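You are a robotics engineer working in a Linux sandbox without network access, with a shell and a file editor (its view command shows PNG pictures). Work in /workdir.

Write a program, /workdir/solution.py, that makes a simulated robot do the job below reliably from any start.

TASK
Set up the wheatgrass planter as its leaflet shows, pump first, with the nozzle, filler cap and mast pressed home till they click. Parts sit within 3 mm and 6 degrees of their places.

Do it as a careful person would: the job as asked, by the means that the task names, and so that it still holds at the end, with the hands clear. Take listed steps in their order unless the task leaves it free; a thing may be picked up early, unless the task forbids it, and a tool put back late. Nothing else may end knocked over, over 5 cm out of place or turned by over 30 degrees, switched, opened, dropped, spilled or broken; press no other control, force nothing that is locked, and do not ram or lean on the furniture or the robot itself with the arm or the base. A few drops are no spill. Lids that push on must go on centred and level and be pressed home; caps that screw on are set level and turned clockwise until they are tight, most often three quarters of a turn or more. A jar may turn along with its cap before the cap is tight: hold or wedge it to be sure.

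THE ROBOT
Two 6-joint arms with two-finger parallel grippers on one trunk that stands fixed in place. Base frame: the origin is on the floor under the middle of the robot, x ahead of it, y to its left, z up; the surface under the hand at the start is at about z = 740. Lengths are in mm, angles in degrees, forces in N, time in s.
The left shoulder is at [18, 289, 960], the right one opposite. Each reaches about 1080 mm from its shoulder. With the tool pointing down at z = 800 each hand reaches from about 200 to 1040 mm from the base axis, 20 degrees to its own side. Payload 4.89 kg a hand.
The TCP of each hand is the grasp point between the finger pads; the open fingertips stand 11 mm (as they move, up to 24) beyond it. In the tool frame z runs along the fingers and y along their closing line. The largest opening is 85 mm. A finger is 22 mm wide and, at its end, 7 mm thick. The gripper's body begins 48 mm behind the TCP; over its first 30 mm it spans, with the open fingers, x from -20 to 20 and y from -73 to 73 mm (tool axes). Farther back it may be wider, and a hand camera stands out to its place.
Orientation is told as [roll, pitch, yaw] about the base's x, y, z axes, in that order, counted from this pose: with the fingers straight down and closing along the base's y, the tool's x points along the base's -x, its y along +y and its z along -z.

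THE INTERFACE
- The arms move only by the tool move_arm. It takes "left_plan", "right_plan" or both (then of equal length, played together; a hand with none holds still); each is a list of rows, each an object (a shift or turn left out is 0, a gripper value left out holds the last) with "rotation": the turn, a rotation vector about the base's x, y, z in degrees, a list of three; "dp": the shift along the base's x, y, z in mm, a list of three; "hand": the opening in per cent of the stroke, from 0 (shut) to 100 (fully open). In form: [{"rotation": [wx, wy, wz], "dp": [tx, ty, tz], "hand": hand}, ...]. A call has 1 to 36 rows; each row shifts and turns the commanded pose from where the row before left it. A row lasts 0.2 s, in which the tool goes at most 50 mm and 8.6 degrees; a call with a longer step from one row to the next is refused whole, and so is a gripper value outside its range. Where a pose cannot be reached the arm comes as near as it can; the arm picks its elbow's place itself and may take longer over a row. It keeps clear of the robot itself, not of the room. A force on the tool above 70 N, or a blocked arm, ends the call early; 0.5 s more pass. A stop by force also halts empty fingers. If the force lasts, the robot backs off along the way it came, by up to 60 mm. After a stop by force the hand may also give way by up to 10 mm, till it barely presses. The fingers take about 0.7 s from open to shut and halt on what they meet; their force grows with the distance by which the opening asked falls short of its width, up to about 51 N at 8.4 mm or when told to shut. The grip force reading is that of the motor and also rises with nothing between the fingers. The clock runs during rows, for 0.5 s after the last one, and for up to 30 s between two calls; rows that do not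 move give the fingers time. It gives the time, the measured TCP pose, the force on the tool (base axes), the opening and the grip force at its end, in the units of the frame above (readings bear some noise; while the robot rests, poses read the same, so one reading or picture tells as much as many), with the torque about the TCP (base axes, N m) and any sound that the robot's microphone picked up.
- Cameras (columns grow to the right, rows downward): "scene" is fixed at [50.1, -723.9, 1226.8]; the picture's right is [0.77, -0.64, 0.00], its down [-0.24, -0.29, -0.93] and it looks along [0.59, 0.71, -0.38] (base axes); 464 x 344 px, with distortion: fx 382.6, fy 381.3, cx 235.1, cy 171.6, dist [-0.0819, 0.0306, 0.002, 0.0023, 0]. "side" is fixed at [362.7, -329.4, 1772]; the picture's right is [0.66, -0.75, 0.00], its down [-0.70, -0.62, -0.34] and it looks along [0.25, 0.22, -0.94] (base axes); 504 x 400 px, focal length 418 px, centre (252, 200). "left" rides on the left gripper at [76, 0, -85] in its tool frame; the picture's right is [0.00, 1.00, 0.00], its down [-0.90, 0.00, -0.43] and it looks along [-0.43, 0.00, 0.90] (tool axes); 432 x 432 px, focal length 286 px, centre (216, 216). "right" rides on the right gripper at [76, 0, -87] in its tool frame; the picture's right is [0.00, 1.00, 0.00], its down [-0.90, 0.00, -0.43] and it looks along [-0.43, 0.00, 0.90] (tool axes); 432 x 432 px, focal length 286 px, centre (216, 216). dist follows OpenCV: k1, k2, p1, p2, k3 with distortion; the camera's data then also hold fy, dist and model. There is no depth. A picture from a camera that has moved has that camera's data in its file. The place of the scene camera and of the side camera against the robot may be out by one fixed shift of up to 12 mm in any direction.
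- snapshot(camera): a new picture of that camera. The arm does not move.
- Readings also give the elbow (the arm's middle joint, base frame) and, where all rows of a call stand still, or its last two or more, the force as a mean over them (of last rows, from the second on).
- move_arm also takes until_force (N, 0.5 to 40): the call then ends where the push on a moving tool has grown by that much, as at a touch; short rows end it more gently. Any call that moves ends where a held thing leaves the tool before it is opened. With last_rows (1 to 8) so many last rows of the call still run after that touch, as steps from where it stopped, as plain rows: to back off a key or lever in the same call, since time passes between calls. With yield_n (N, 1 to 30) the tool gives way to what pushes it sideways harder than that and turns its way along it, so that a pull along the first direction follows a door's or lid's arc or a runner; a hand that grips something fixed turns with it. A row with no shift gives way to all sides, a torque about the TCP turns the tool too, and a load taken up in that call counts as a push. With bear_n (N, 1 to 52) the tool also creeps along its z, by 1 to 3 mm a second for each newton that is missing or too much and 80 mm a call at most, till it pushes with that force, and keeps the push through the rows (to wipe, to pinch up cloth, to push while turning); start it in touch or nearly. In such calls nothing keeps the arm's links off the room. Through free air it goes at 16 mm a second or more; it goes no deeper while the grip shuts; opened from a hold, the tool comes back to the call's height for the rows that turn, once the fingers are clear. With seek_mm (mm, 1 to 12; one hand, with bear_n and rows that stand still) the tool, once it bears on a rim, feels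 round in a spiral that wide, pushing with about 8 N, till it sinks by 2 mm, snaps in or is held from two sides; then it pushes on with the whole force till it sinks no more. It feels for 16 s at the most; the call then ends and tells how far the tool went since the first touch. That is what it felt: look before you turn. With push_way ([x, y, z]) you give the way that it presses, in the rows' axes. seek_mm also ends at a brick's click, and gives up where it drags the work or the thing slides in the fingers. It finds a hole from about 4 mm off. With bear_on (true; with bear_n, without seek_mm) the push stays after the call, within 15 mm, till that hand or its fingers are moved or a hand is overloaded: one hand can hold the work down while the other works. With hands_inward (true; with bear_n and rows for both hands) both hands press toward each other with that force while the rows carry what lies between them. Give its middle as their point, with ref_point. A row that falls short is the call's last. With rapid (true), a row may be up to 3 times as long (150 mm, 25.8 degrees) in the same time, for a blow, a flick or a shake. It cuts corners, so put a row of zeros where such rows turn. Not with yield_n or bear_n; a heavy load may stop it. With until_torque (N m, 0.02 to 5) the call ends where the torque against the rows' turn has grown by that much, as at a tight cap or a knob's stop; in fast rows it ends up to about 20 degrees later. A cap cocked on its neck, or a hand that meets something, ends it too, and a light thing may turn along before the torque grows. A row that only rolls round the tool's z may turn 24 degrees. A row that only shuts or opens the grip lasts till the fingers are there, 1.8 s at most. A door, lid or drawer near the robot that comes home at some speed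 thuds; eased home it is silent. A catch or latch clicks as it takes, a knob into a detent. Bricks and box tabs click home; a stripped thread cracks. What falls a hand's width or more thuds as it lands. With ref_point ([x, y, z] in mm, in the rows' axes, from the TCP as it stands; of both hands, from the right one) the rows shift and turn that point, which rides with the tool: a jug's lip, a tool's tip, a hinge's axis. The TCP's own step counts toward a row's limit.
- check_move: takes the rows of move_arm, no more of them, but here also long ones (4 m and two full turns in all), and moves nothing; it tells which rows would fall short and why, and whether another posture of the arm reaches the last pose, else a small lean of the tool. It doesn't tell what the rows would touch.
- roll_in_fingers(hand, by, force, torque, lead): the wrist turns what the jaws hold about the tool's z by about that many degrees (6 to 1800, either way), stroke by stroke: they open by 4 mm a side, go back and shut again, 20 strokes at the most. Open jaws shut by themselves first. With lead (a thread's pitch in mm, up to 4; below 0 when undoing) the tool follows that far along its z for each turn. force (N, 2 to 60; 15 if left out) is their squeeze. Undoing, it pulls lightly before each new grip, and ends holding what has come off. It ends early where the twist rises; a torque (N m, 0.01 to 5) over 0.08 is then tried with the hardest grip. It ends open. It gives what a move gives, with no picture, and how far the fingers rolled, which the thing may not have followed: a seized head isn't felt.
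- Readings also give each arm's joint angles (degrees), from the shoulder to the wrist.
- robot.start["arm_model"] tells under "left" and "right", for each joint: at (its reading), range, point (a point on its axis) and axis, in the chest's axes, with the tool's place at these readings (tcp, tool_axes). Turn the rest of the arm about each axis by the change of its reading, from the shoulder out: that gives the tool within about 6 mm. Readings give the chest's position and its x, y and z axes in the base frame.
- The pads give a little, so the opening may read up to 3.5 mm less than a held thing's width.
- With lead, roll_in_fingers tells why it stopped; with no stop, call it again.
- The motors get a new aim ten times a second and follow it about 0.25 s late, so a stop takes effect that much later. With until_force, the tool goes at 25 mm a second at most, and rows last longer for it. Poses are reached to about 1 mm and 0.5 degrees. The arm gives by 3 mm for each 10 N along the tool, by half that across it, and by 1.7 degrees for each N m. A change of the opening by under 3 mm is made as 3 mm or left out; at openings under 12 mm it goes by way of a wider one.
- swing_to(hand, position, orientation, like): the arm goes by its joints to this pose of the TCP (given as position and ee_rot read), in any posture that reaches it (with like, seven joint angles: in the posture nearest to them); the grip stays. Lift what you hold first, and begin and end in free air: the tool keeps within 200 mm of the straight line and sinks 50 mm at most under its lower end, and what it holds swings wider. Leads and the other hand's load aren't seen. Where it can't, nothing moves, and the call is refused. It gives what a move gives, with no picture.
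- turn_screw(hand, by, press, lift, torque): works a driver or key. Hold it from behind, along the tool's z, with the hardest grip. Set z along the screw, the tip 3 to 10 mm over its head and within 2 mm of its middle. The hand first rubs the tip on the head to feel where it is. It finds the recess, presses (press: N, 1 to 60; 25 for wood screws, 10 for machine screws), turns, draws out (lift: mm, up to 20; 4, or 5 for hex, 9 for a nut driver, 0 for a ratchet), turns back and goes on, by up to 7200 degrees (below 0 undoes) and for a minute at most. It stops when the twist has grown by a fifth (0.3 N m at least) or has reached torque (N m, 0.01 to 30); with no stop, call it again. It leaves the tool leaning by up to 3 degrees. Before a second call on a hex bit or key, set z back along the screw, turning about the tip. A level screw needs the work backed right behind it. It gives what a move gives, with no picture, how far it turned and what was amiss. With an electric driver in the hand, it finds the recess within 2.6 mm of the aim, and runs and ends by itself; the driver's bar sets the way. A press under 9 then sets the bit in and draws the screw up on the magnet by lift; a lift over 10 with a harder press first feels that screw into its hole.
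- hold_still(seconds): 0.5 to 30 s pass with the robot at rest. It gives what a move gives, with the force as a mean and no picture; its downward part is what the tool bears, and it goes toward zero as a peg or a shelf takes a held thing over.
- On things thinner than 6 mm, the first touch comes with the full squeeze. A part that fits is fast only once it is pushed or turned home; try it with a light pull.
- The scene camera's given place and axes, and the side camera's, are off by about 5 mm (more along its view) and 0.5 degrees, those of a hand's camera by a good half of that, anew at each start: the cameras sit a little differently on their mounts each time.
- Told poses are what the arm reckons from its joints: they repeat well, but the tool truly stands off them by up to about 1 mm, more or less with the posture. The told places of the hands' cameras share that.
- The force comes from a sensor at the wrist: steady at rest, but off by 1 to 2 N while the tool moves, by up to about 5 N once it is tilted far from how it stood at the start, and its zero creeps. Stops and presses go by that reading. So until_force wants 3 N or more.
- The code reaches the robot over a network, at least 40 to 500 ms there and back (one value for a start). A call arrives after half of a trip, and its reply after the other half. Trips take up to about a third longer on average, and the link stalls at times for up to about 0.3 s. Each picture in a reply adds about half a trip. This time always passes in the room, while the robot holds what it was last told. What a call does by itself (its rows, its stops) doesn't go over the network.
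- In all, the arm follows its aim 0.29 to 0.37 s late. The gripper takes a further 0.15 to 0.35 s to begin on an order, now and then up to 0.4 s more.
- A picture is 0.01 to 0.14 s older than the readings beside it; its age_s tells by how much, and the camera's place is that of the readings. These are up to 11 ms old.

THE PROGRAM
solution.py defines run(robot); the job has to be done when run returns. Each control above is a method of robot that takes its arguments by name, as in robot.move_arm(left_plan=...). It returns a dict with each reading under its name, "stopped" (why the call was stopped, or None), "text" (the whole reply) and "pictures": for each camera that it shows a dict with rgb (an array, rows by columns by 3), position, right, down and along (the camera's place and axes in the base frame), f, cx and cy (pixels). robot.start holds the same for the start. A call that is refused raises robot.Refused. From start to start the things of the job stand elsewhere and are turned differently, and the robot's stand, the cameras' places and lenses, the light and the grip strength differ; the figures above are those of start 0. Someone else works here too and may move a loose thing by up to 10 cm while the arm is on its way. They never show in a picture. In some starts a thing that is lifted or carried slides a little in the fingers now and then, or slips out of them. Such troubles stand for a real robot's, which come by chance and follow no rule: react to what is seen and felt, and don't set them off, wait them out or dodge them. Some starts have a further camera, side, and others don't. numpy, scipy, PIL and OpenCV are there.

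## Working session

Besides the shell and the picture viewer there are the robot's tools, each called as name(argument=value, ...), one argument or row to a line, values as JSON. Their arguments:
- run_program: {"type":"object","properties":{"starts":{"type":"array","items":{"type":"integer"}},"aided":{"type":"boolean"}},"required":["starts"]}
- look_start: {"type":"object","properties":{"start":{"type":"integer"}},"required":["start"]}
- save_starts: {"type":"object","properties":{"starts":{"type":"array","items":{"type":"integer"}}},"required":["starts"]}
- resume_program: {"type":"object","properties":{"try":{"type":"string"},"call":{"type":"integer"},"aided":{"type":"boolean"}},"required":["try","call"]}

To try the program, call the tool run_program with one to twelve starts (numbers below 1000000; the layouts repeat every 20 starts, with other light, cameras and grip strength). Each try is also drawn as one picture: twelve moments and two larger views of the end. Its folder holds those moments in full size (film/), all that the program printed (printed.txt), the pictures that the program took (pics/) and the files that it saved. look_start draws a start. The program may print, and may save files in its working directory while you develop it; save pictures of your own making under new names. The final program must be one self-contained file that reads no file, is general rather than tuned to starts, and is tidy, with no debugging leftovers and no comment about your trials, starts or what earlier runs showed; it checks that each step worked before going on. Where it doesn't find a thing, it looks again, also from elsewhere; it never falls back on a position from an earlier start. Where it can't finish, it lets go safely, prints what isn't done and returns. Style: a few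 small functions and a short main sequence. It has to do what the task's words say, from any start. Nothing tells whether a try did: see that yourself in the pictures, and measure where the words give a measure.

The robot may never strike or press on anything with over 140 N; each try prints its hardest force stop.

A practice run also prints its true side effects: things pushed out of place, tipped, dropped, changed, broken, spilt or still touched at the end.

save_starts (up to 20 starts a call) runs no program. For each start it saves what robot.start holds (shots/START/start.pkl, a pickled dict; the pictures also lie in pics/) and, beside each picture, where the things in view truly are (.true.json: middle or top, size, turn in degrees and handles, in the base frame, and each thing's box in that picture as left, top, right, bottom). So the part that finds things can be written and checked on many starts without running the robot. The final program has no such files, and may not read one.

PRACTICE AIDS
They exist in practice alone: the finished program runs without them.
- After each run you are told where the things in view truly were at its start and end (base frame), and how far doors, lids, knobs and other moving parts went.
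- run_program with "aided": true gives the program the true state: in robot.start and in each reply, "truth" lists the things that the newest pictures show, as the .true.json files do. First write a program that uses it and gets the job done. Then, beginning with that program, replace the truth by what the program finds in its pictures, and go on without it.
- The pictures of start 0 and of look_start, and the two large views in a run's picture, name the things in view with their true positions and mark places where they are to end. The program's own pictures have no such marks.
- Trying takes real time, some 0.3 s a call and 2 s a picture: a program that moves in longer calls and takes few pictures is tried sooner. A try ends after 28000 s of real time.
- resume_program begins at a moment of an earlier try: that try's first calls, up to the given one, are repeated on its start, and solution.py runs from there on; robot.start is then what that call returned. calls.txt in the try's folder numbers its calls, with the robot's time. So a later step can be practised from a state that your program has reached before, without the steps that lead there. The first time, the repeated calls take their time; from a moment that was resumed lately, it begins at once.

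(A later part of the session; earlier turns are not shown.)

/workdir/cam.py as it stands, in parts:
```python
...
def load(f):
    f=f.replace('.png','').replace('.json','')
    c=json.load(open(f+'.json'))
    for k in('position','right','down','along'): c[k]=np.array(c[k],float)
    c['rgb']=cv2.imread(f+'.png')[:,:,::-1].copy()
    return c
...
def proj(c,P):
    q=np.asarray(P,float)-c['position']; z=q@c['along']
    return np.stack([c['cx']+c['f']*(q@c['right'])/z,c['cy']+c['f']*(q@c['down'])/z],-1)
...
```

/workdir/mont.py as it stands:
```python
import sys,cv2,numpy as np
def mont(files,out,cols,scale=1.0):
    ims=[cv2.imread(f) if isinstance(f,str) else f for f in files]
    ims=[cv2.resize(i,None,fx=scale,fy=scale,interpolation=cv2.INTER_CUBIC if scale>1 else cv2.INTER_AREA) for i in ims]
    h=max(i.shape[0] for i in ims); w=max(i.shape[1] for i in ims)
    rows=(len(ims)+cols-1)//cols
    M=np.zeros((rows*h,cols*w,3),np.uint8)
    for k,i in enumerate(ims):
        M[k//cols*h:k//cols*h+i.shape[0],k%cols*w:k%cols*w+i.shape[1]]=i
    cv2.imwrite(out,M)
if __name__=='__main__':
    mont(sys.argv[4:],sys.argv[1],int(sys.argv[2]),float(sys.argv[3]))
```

View /workdir/v/a.png

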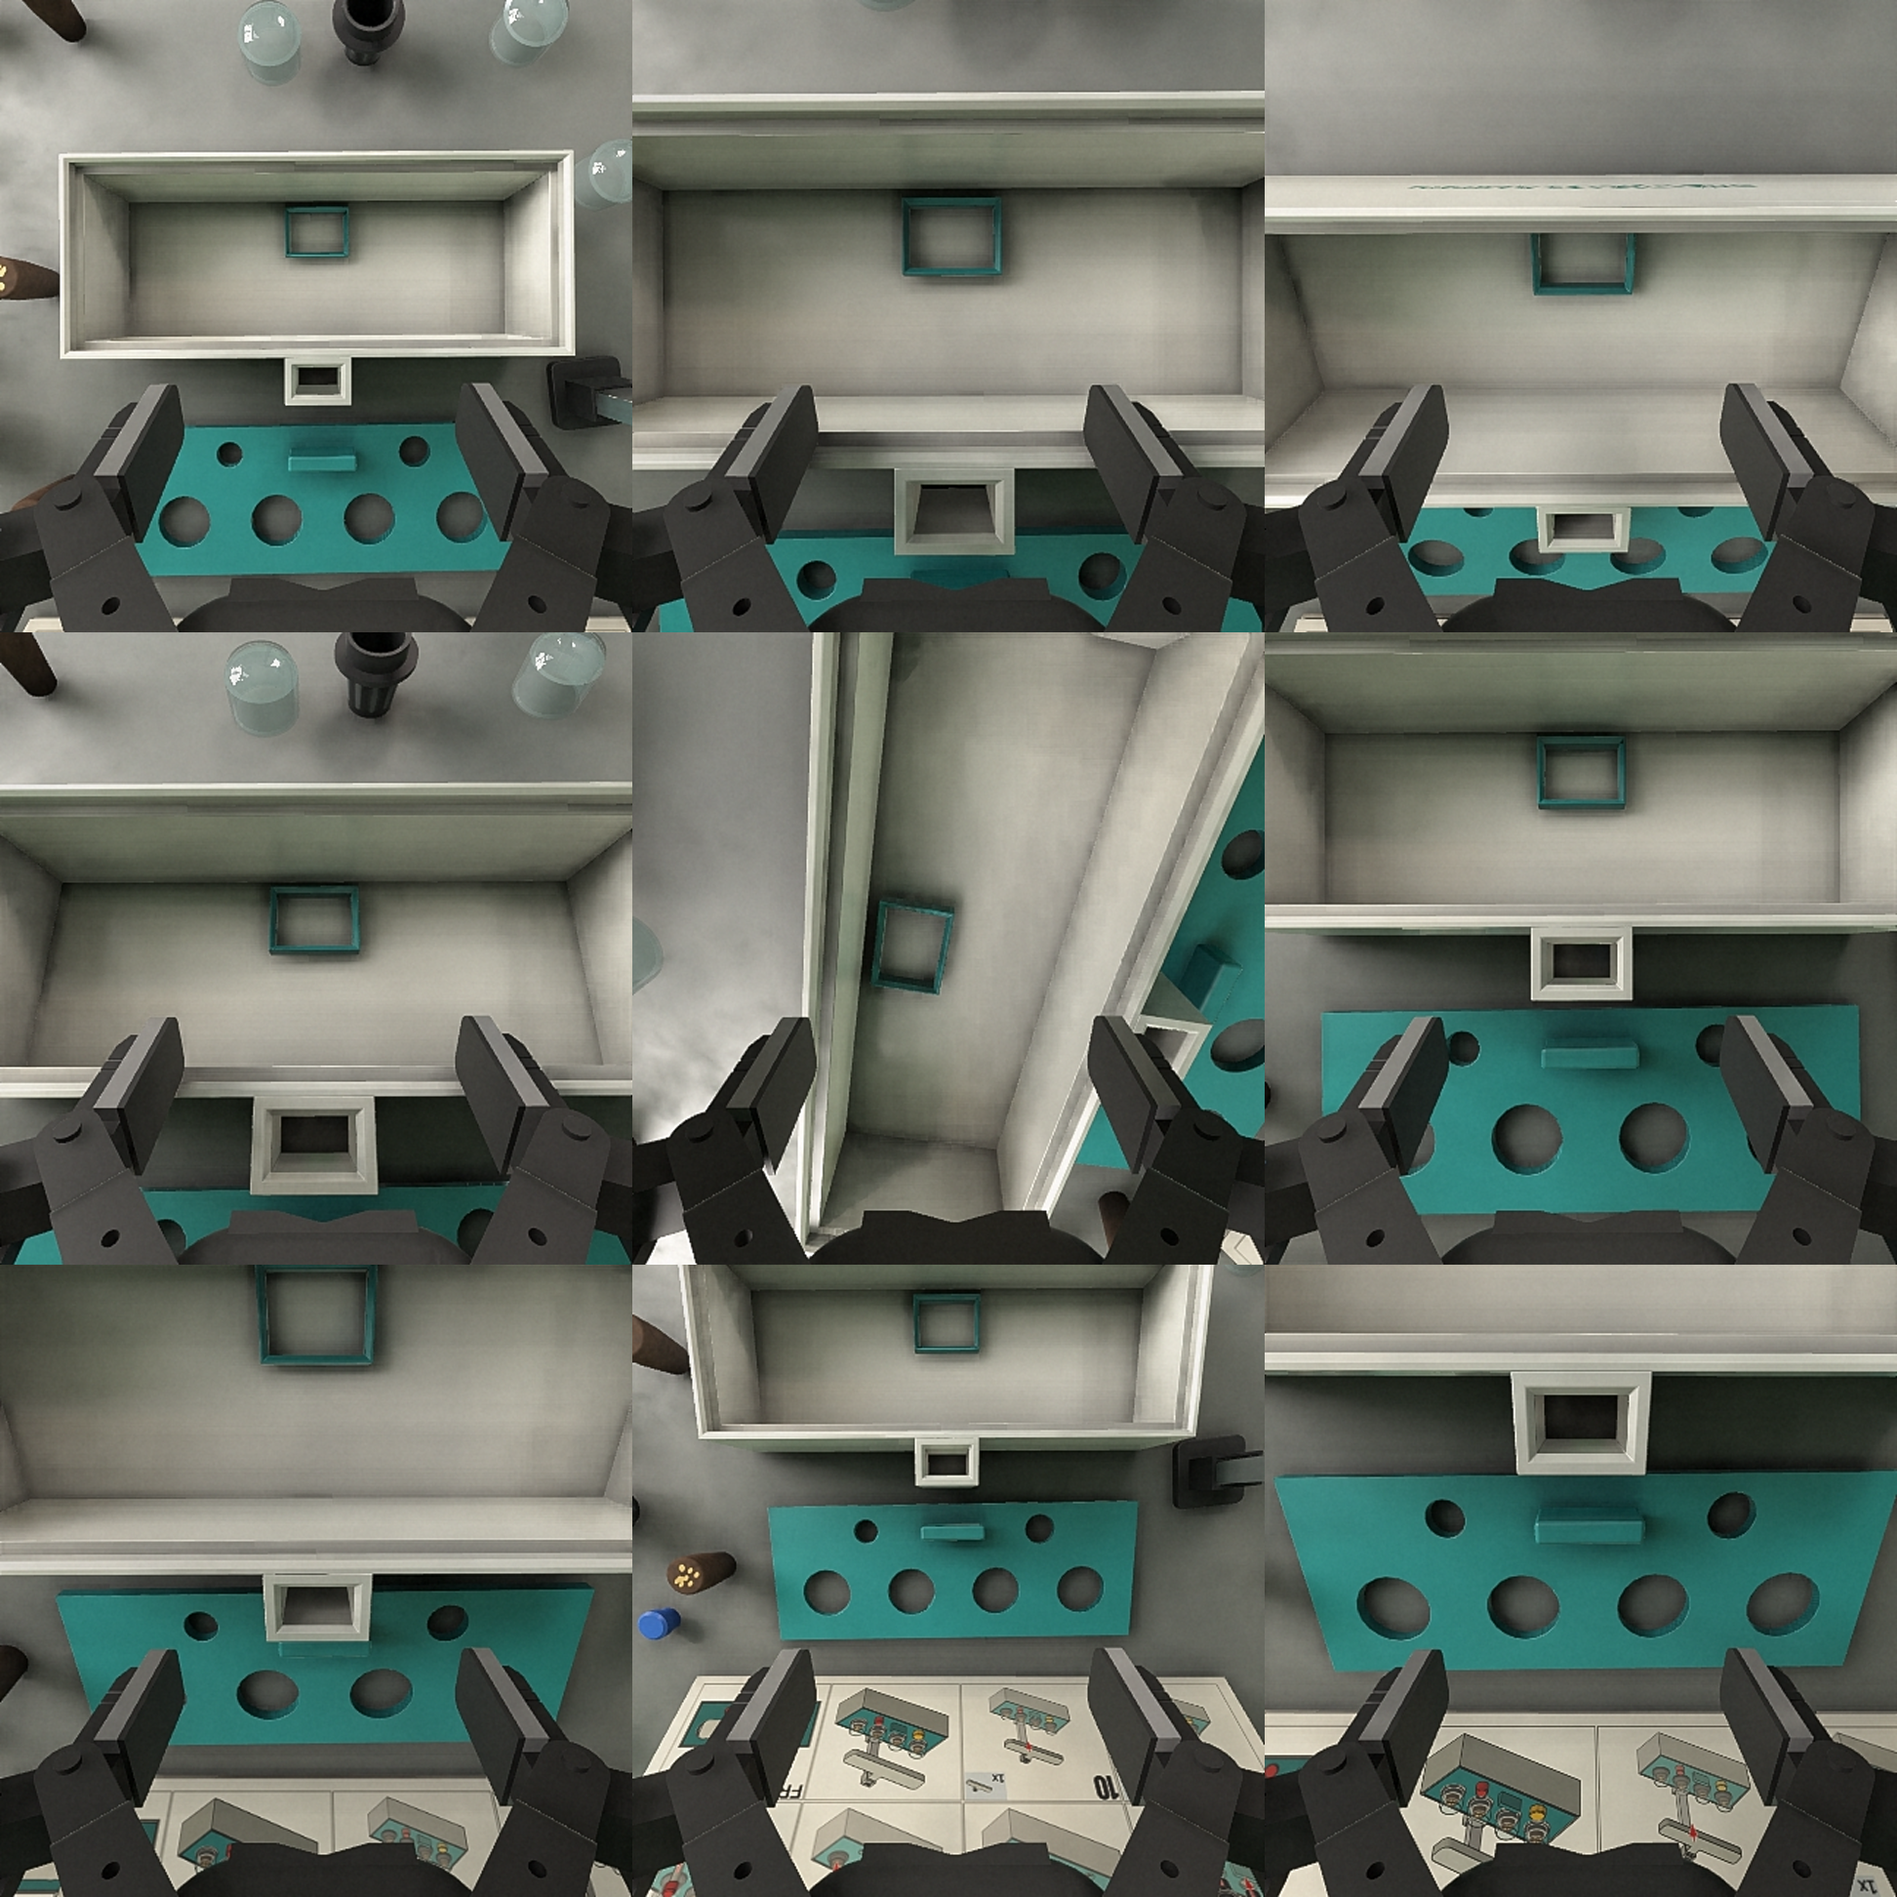

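View /workdir/v/b.png

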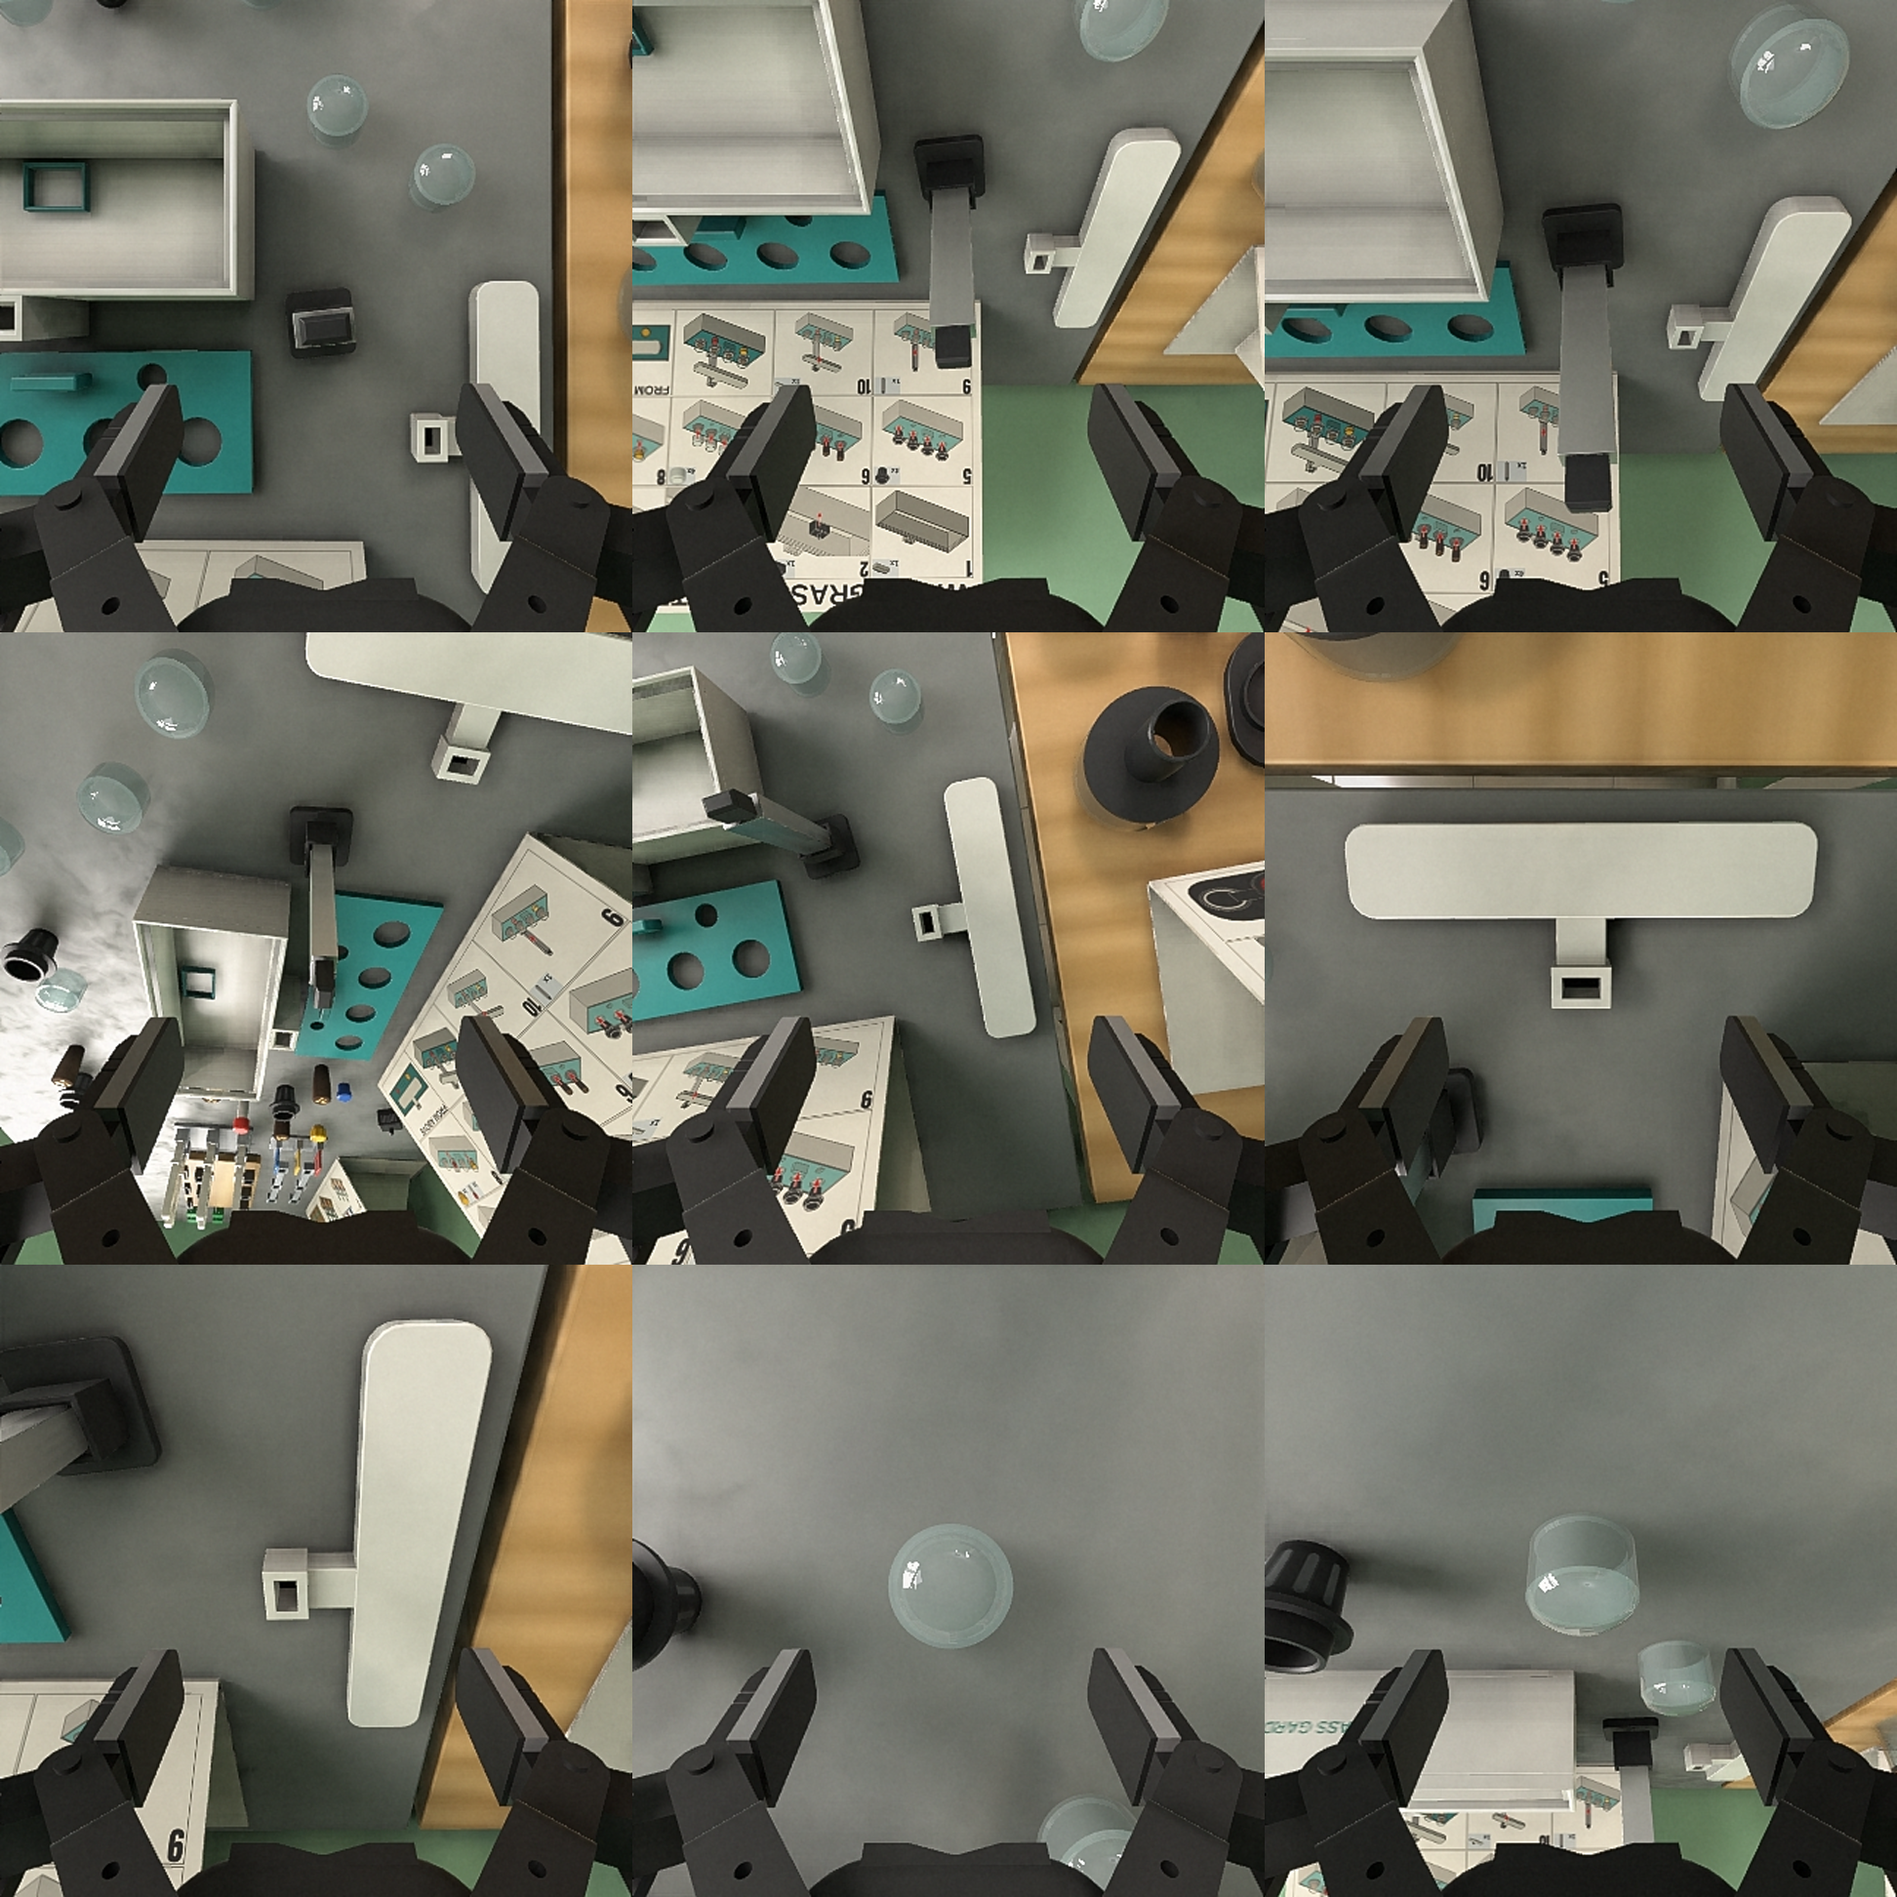

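View /workdir/v/c.png

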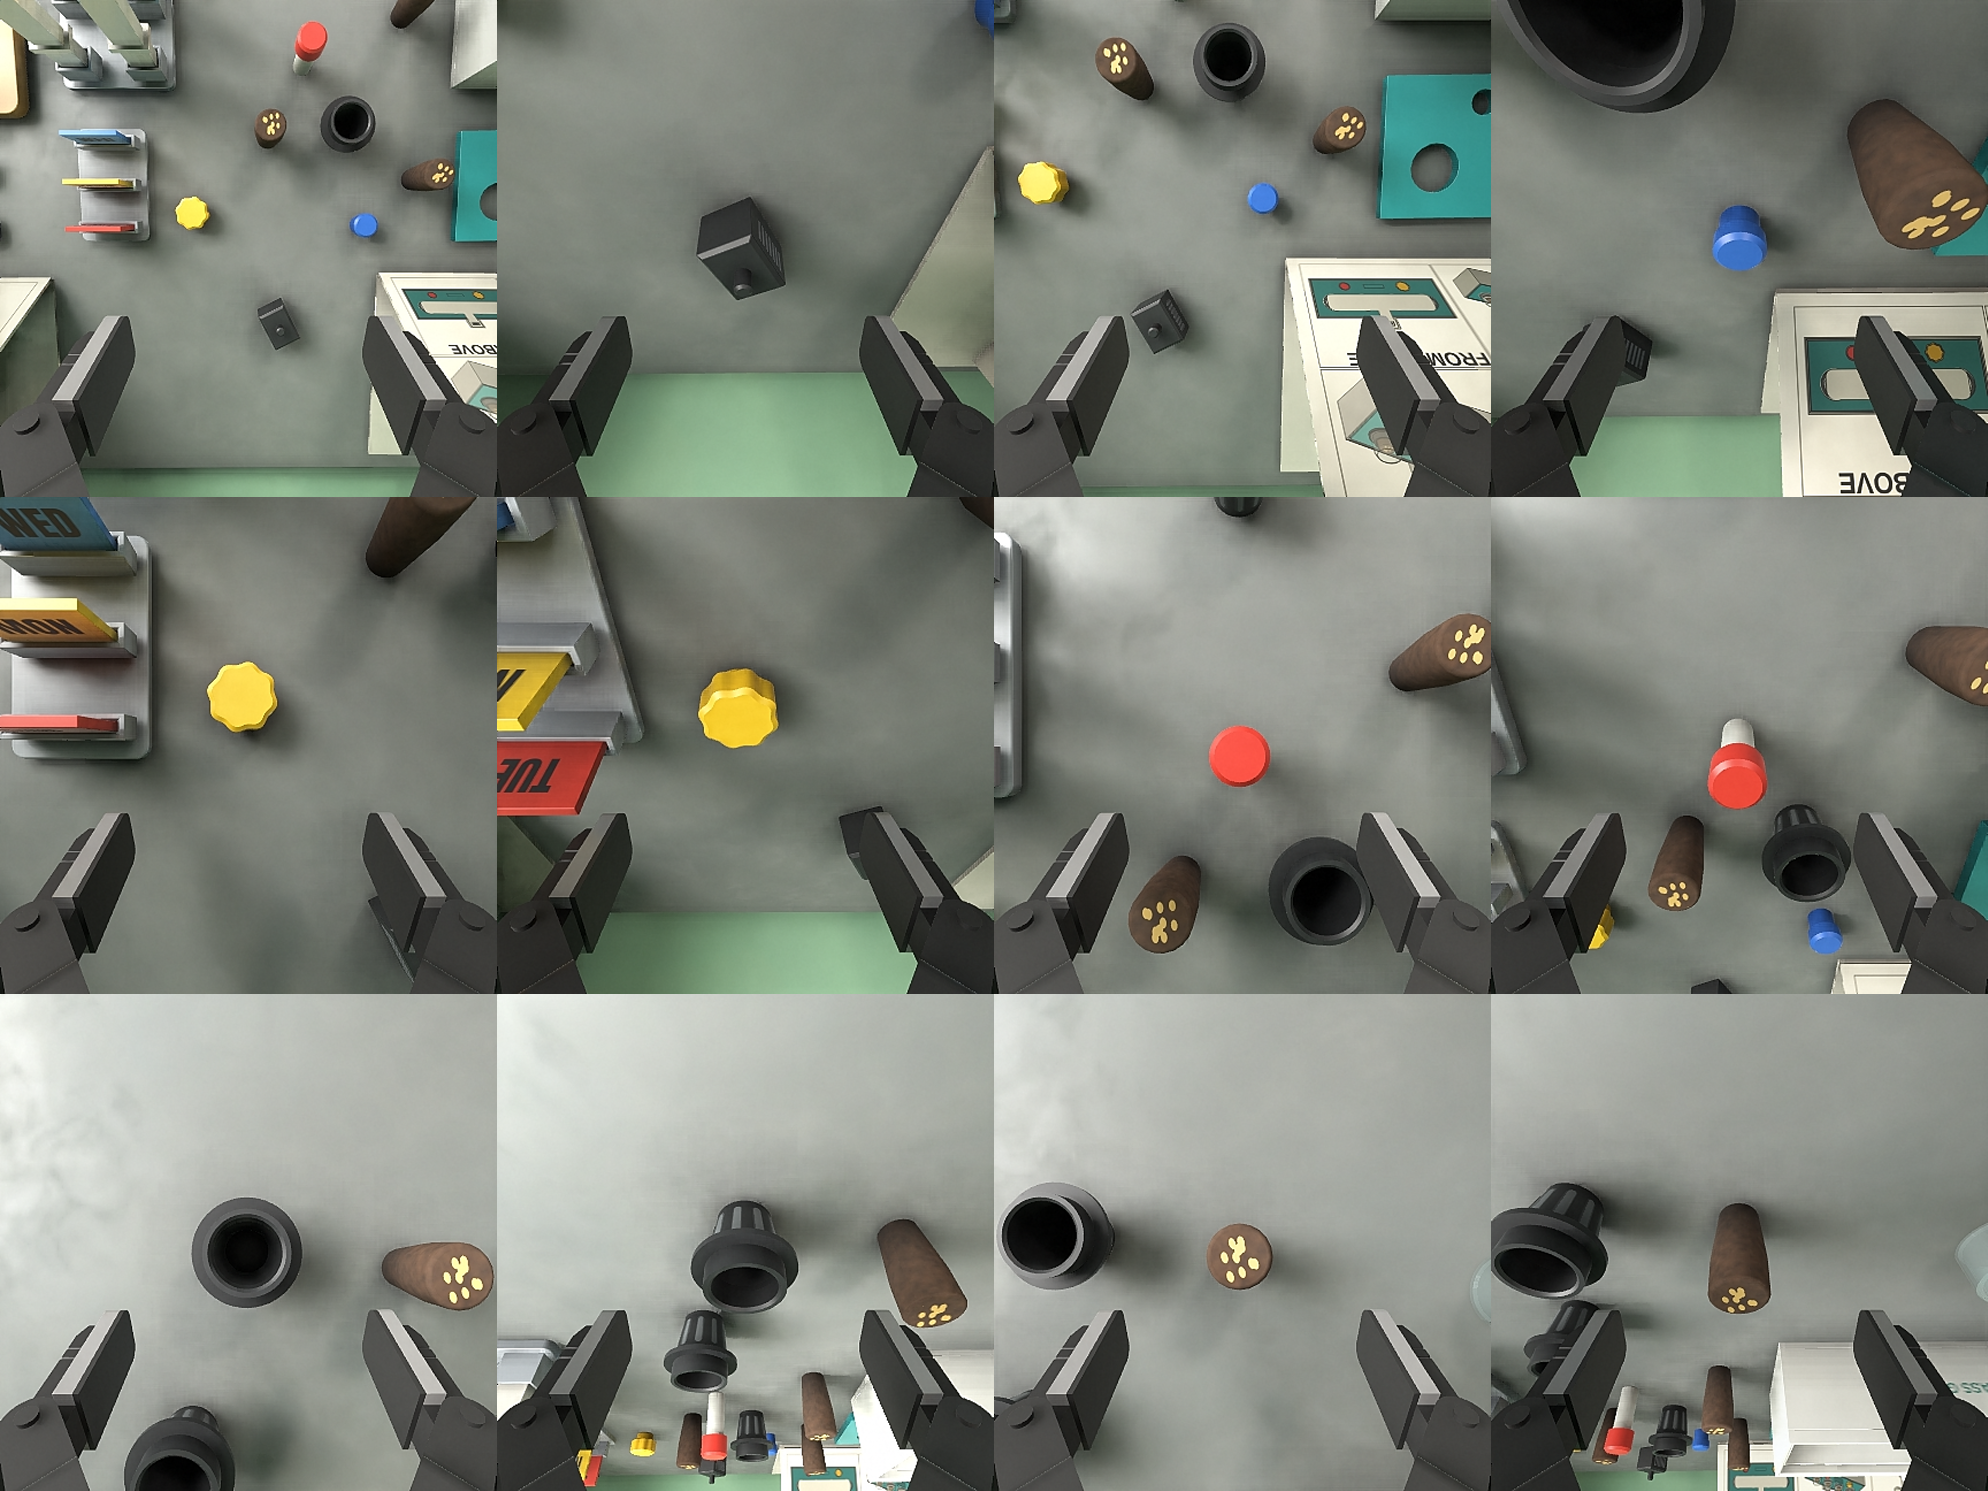

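```bash
cd /workdir
cat > fitdev.py <<'E'
import numpy as np, cv2
from scipy.optimize import least_squares
from scipy.spatial.transform import Rotation as Rot
from scipy.ndimage import map_coordinates
from cam import *
def corr(c,h):
    A=np.stack([c['right'],c['down'],c['along']],1)
    U,_,V=np.linalg.svd(A);A=U@V
    B=A@Rot.from_rotvec(np.radians(h[3:6])).as_matrix()
    d=dict(c); d['position']=c['position']+A@h[:3]; d['right'],d['down'],d['along']=B.T
    return d
def circle(x,y,z,r,n=32):
    a=np.arange(n)*2*np.pi/n
    return np.stack([x+r*np.cos(a),y+r*np.sin(a),np.full(n,z)],1),np.stack([-np.sin(a),np.cos(a),0*a],1)
def line(a,b,n):
    a=np.array(a,float);b=np.array(b,float);t=(np.arange(n)+.5)/n
    return a+t[:,None]*(b-a),np.tile((b-a)/np.linalg.norm(b-a),(n,1))
def rect(x,y,z,a,b,n=12):
    c=[(x-a,y-b,z),(x+a,y-b,z),(x+a,y+b,z),(x-a,y+b,z)]
    L=[line(c[i],c[(i+1)%4],n) for i in range(4)]
    return np.vstack([l[0] for l in L]),np.vstack([l[1] for l in L])
def place(P,pose):
    return P@Rot.from_euler('z',pose[2],degrees=True).as_matrix().T+[pose[0],pose[1],0]
def samp(im,uv):
    return map_coordinates(im,[uv[...,1]-.5,uv[...,0]-.5],order=1,mode='nearest')
def show(c,P,out,s=3,box=None):
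    im=cv2.resize(c['rgb'][:,:,::-1],None,fx=s,fy=s,interpolation=cv2.INTER_CUBIC)
    for u,v in proj(c,P)*s:
        if abs(u)<5000 and abs(v)<5000: cv2.circle(im,(int(u),int(v)),1,(0,0,255),-1)
    if box: im=im[box[1]*s:box[3]*s,box[0]*s:box[2]*s]
    if out: cv2.imwrite(out,im)
    return im
E
cat > m1.py <<'E'
from fitdev import *
P='runs/003_start0/pics/'
cams=[load(P+n+'_left') for n in '005 007 022 024 029 031 036 041 043 048 053 009'.split()]
def deck(g):
    t,px,py,pr,sx,sy,r1,r2,L,W=g
    E=[circle(px,py*k,t+740,pr) for k in(-1.5,-.5,.5,1.5)]+[circle(sx,sy,t+740,r1),circle(sx,-sy,t+740,r2),rect(0,0,t+740,W/2,L/2,24)]
    return np.vstack([e[0] for e in E]),np.vstack([e[1] for e in E]),np.concatenate([np.full(len(e[0]),-1 if i<6 else 1) for i,e in enumerate(E)])
x=np.array([0,0,0,0,0,0, 785,3,1, 6,15,62,17,-30,62,10,8.5,270,102.])
for c in cams:
    f=c['rgb'].astype(float); c['F']=cv2.GaussianBlur((f[...,1]+f[...,2])/2-f[...,0],(0,0),.6)
for it,w in enumerate([12,10,8,6,4,3,2,2,2]):
    obs=[]
    Q,T,sg=deck(x[9:]); 
    for k,c in enumerate(cams):
        cc=corr(c,x[:6]); uv=proj(cc,place(Q,x[6:9])); t=proj(cc,place(Q+T*.1,x[6:9]))-uv
        t/=np.linalg.norm(t,axis=1)[:,None]; n=np.stack([-t[:,1],t[:,0]],1)*sg[:,None]
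        s=np.arange(-w-1,w+1.01,.25)
        pr=samp(c['F'],uv[:,None]+s[None,:,None]*n[:,None]); g=pr[:,:-4]-pr[:,4:]; s=s[2:-2]
        j=g.argmax(1); gm=g.max(1)
        ok=(gm>8)&(j>0)&(j<len(s)-1)&(uv.min(1)>5)&(uv.max(1)<427)&(uv[:,1]<(262 if 1 else 0)+ (abs(uv[:,0]-216)<85)*120)
        obs.append((ok,(uv+s[j][:,None]*n)[ok],n[ok]))
    def res(y):
        Q=place(deck(y[9:])[0],y[6:9])
        return np.concatenate([((proj(corr(c,y[:6]),Q[ok])-e)*n).sum(1) for c,(ok,e,n) in zip(cams,obs)]+[y[:3]/5,y[3:6]/.5])
    r=least_squares(res,x,loss='soft_l1',f_scale=.4); x=r.x
    print(w,len(r.fun),np.median(abs(r.fun)).round(2),x.round(2))
np.save('hL.npy',x[:6])
from mont import mont
mont([show(corr(cams[k],x[:6]),place(deck(x[9:])[0],x[6:9]),None,2) for k in (4,9)],'v/a.png',2)
E
python3 m1.py
```

```text
12 1827 0.35 [-3.8000e-01 -8.9000e-01 -9.6900e+00  1.5000e-01 -8.0000e-02  2.3000e-01
  7.8538e+02  3.3600e+00  5.1000e-01  7.4000e+00  1.3580e+01  6.3850e+01
  1.6960e+01 -3.1910e+01  6.3930e+01  1.0220e+01  8.4100e+00  2.7030e+02
  1.0194e+02]
10 1870 0.27 [-7.5000e-01 -1.1200e+00 -9.7000e+00  1.3000e-01 -4.0000e-02  2.2000e-01
  7.8531e+02  3.2400e+00  5.3000e-01  7.3100e+00  1.3650e+01  6.3880e+01
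  1.7230e+01 -3.1950e+01  6.3940e+01  1.0420e+01  8.5900e+00  2.7026e+02
  1.0200e+02]
8 1871 0.26 [-7.7000e-01 -1.1000e+00 -9.6700e+00  1.3000e-01 -4.0000e-02  2.2000e-01
  7.8533e+02  3.2200e+00  5.3000e-01  7.2800e+00  1.3650e+01  6.3880e+01
  1.7230e+01 -3.1960e+01  6.3950e+01  1.0410e+01  8.5800e+00  2.7028e+02
  1.0201e+02]
6 1867 0.25 [-7.4000e-01 -1.1200e+00 -9.6500e+00  1.3000e-01 -4.0000e-02  2.2000e-01
  7.8530e+02  3.2600e+00  5.3000e-01  7.2600e+00  1.3660e+01  6.3900e+01
  1.7240e+01 -3.1950e+01  6.3960e+01  1.0410e+01  8.5800e+00  2.7026e+02
  1.0202e+02]
4 1835 0.25 [-6.8000e-01 -1.1600e+00 -9.6300e+00  1.2000e-01 -4.0000e-02  2.1000e-01
  7.8528e+02  3.3400e+00  5.3000e-01  7.3600e+00  1.3740e+01  6.3910e+01
  1.7300e+01 -3.1920e+01  6.3960e+01  1.0450e+01  8.5900e+00  2.7014e+02
  1.0199e+02]
3 1787 0.24 [-5.5000e-01 -1.1500e+00 -9.6400e+00  1.2000e-01 -5.0000e-02  2.1000e-01
  7.8524e+02  3.5200e+00  5.5000e-01  7.5000e+00  1.3870e+01  6.3950e+01
  1.7420e+01 -3.1900e+01  6.3950e+01  1.0500e+01  8.6200e+00  2.7002e+02
  1.0193e+02]
2 1760 0.24 [-4.8000e-01 -9.1000e-01 -9.6700e+00  1.5000e-01 -4.0000e-02  2.0000e-01
  7.8532e+02  3.7000e+00  5.8000e-01  7.6200e+00  1.3990e+01  6.3970e+01
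  1.7510e+01 -3.1880e+01  6.3950e+01  1.0530e+01  8.6200e+00  2.6992e+02
  1.0185e+02]
2 1756 0.25 [-4.8000e-01 -9.3000e-01 -9.6600e+00  1.5000e-01 -4.0000e-02  2.0000e-01
  7.8531e+02  3.7000e+00  5.8000e-01  7.6200e+00  1.3990e+01  6.3980e+01
  1.7520e+01 -3.1870e+01  6.3950e+01  1.0530e+01  8.6200e+00  2.6989e+02
  1.0185e+02]
2 1755 0.25 [-4.6000e-01 -9.3000e-01 -9.6600e+00  1.5000e-01 -4.0000e-02  2.0000e-01
  7.8531e+02  3.7000e+00  5.8000e-01  7.6300e+00  1.3980e+01  6.3970e+01
  1.7510e+01 -3.1870e+01  6.3950e+01  1.0530e+01  8.6100e+00  2.6988e+02
  1.0185e+02]
```

```bash
cd /workdir; cat > m2.py <<'E'
from fitdev import *
from mont import mont
P='runs/003_start0/pics/'
h=np.load('hL.npy')
def crop(n,box,s):
    im=cv2.imread(P+n+'.png')[box[1]:box[3],box[0]:box[2]]
    im=cv2.resize(im,None,fx=s,fy=s,interpolation=cv2.INTER_CUBIC)
    for u in range((box[0]+9)//10*10,box[2],10):
        cv2.line(im,((u-box[0])*s,0),((u-box[0])*s,6),(0,0,255)); 
        if u%20==0: cv2.putText(im,str(u),((u-box[0])*s-12,18),0,.4,(0,0,255))
    for v in range((box[1]+9)//10*10,box[3],10):
        cv2.line(im,(0,(v-box[1])*s),(6,(v-box[1])*s),(0,0,255))
        if v%20==0: cv2.putText(im,str(v),(8,(v-box[1])*s+4),0,.4,(0,0,255))
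    return im
if __name__=='__main__':
  mont([crop('007_left',(160,50,280,200),5),crop('007_left',(160,250,280,400),5),crop('005_left',(330,90,410,190),7),crop('022_left',(160,150,280,270),5),crop('012_left',(160,280,280,400),5),crop('031_left',(160,30,280,150),5)],'v/a.png',3)
E
python3 m2.py
```

```text
(no output)
```

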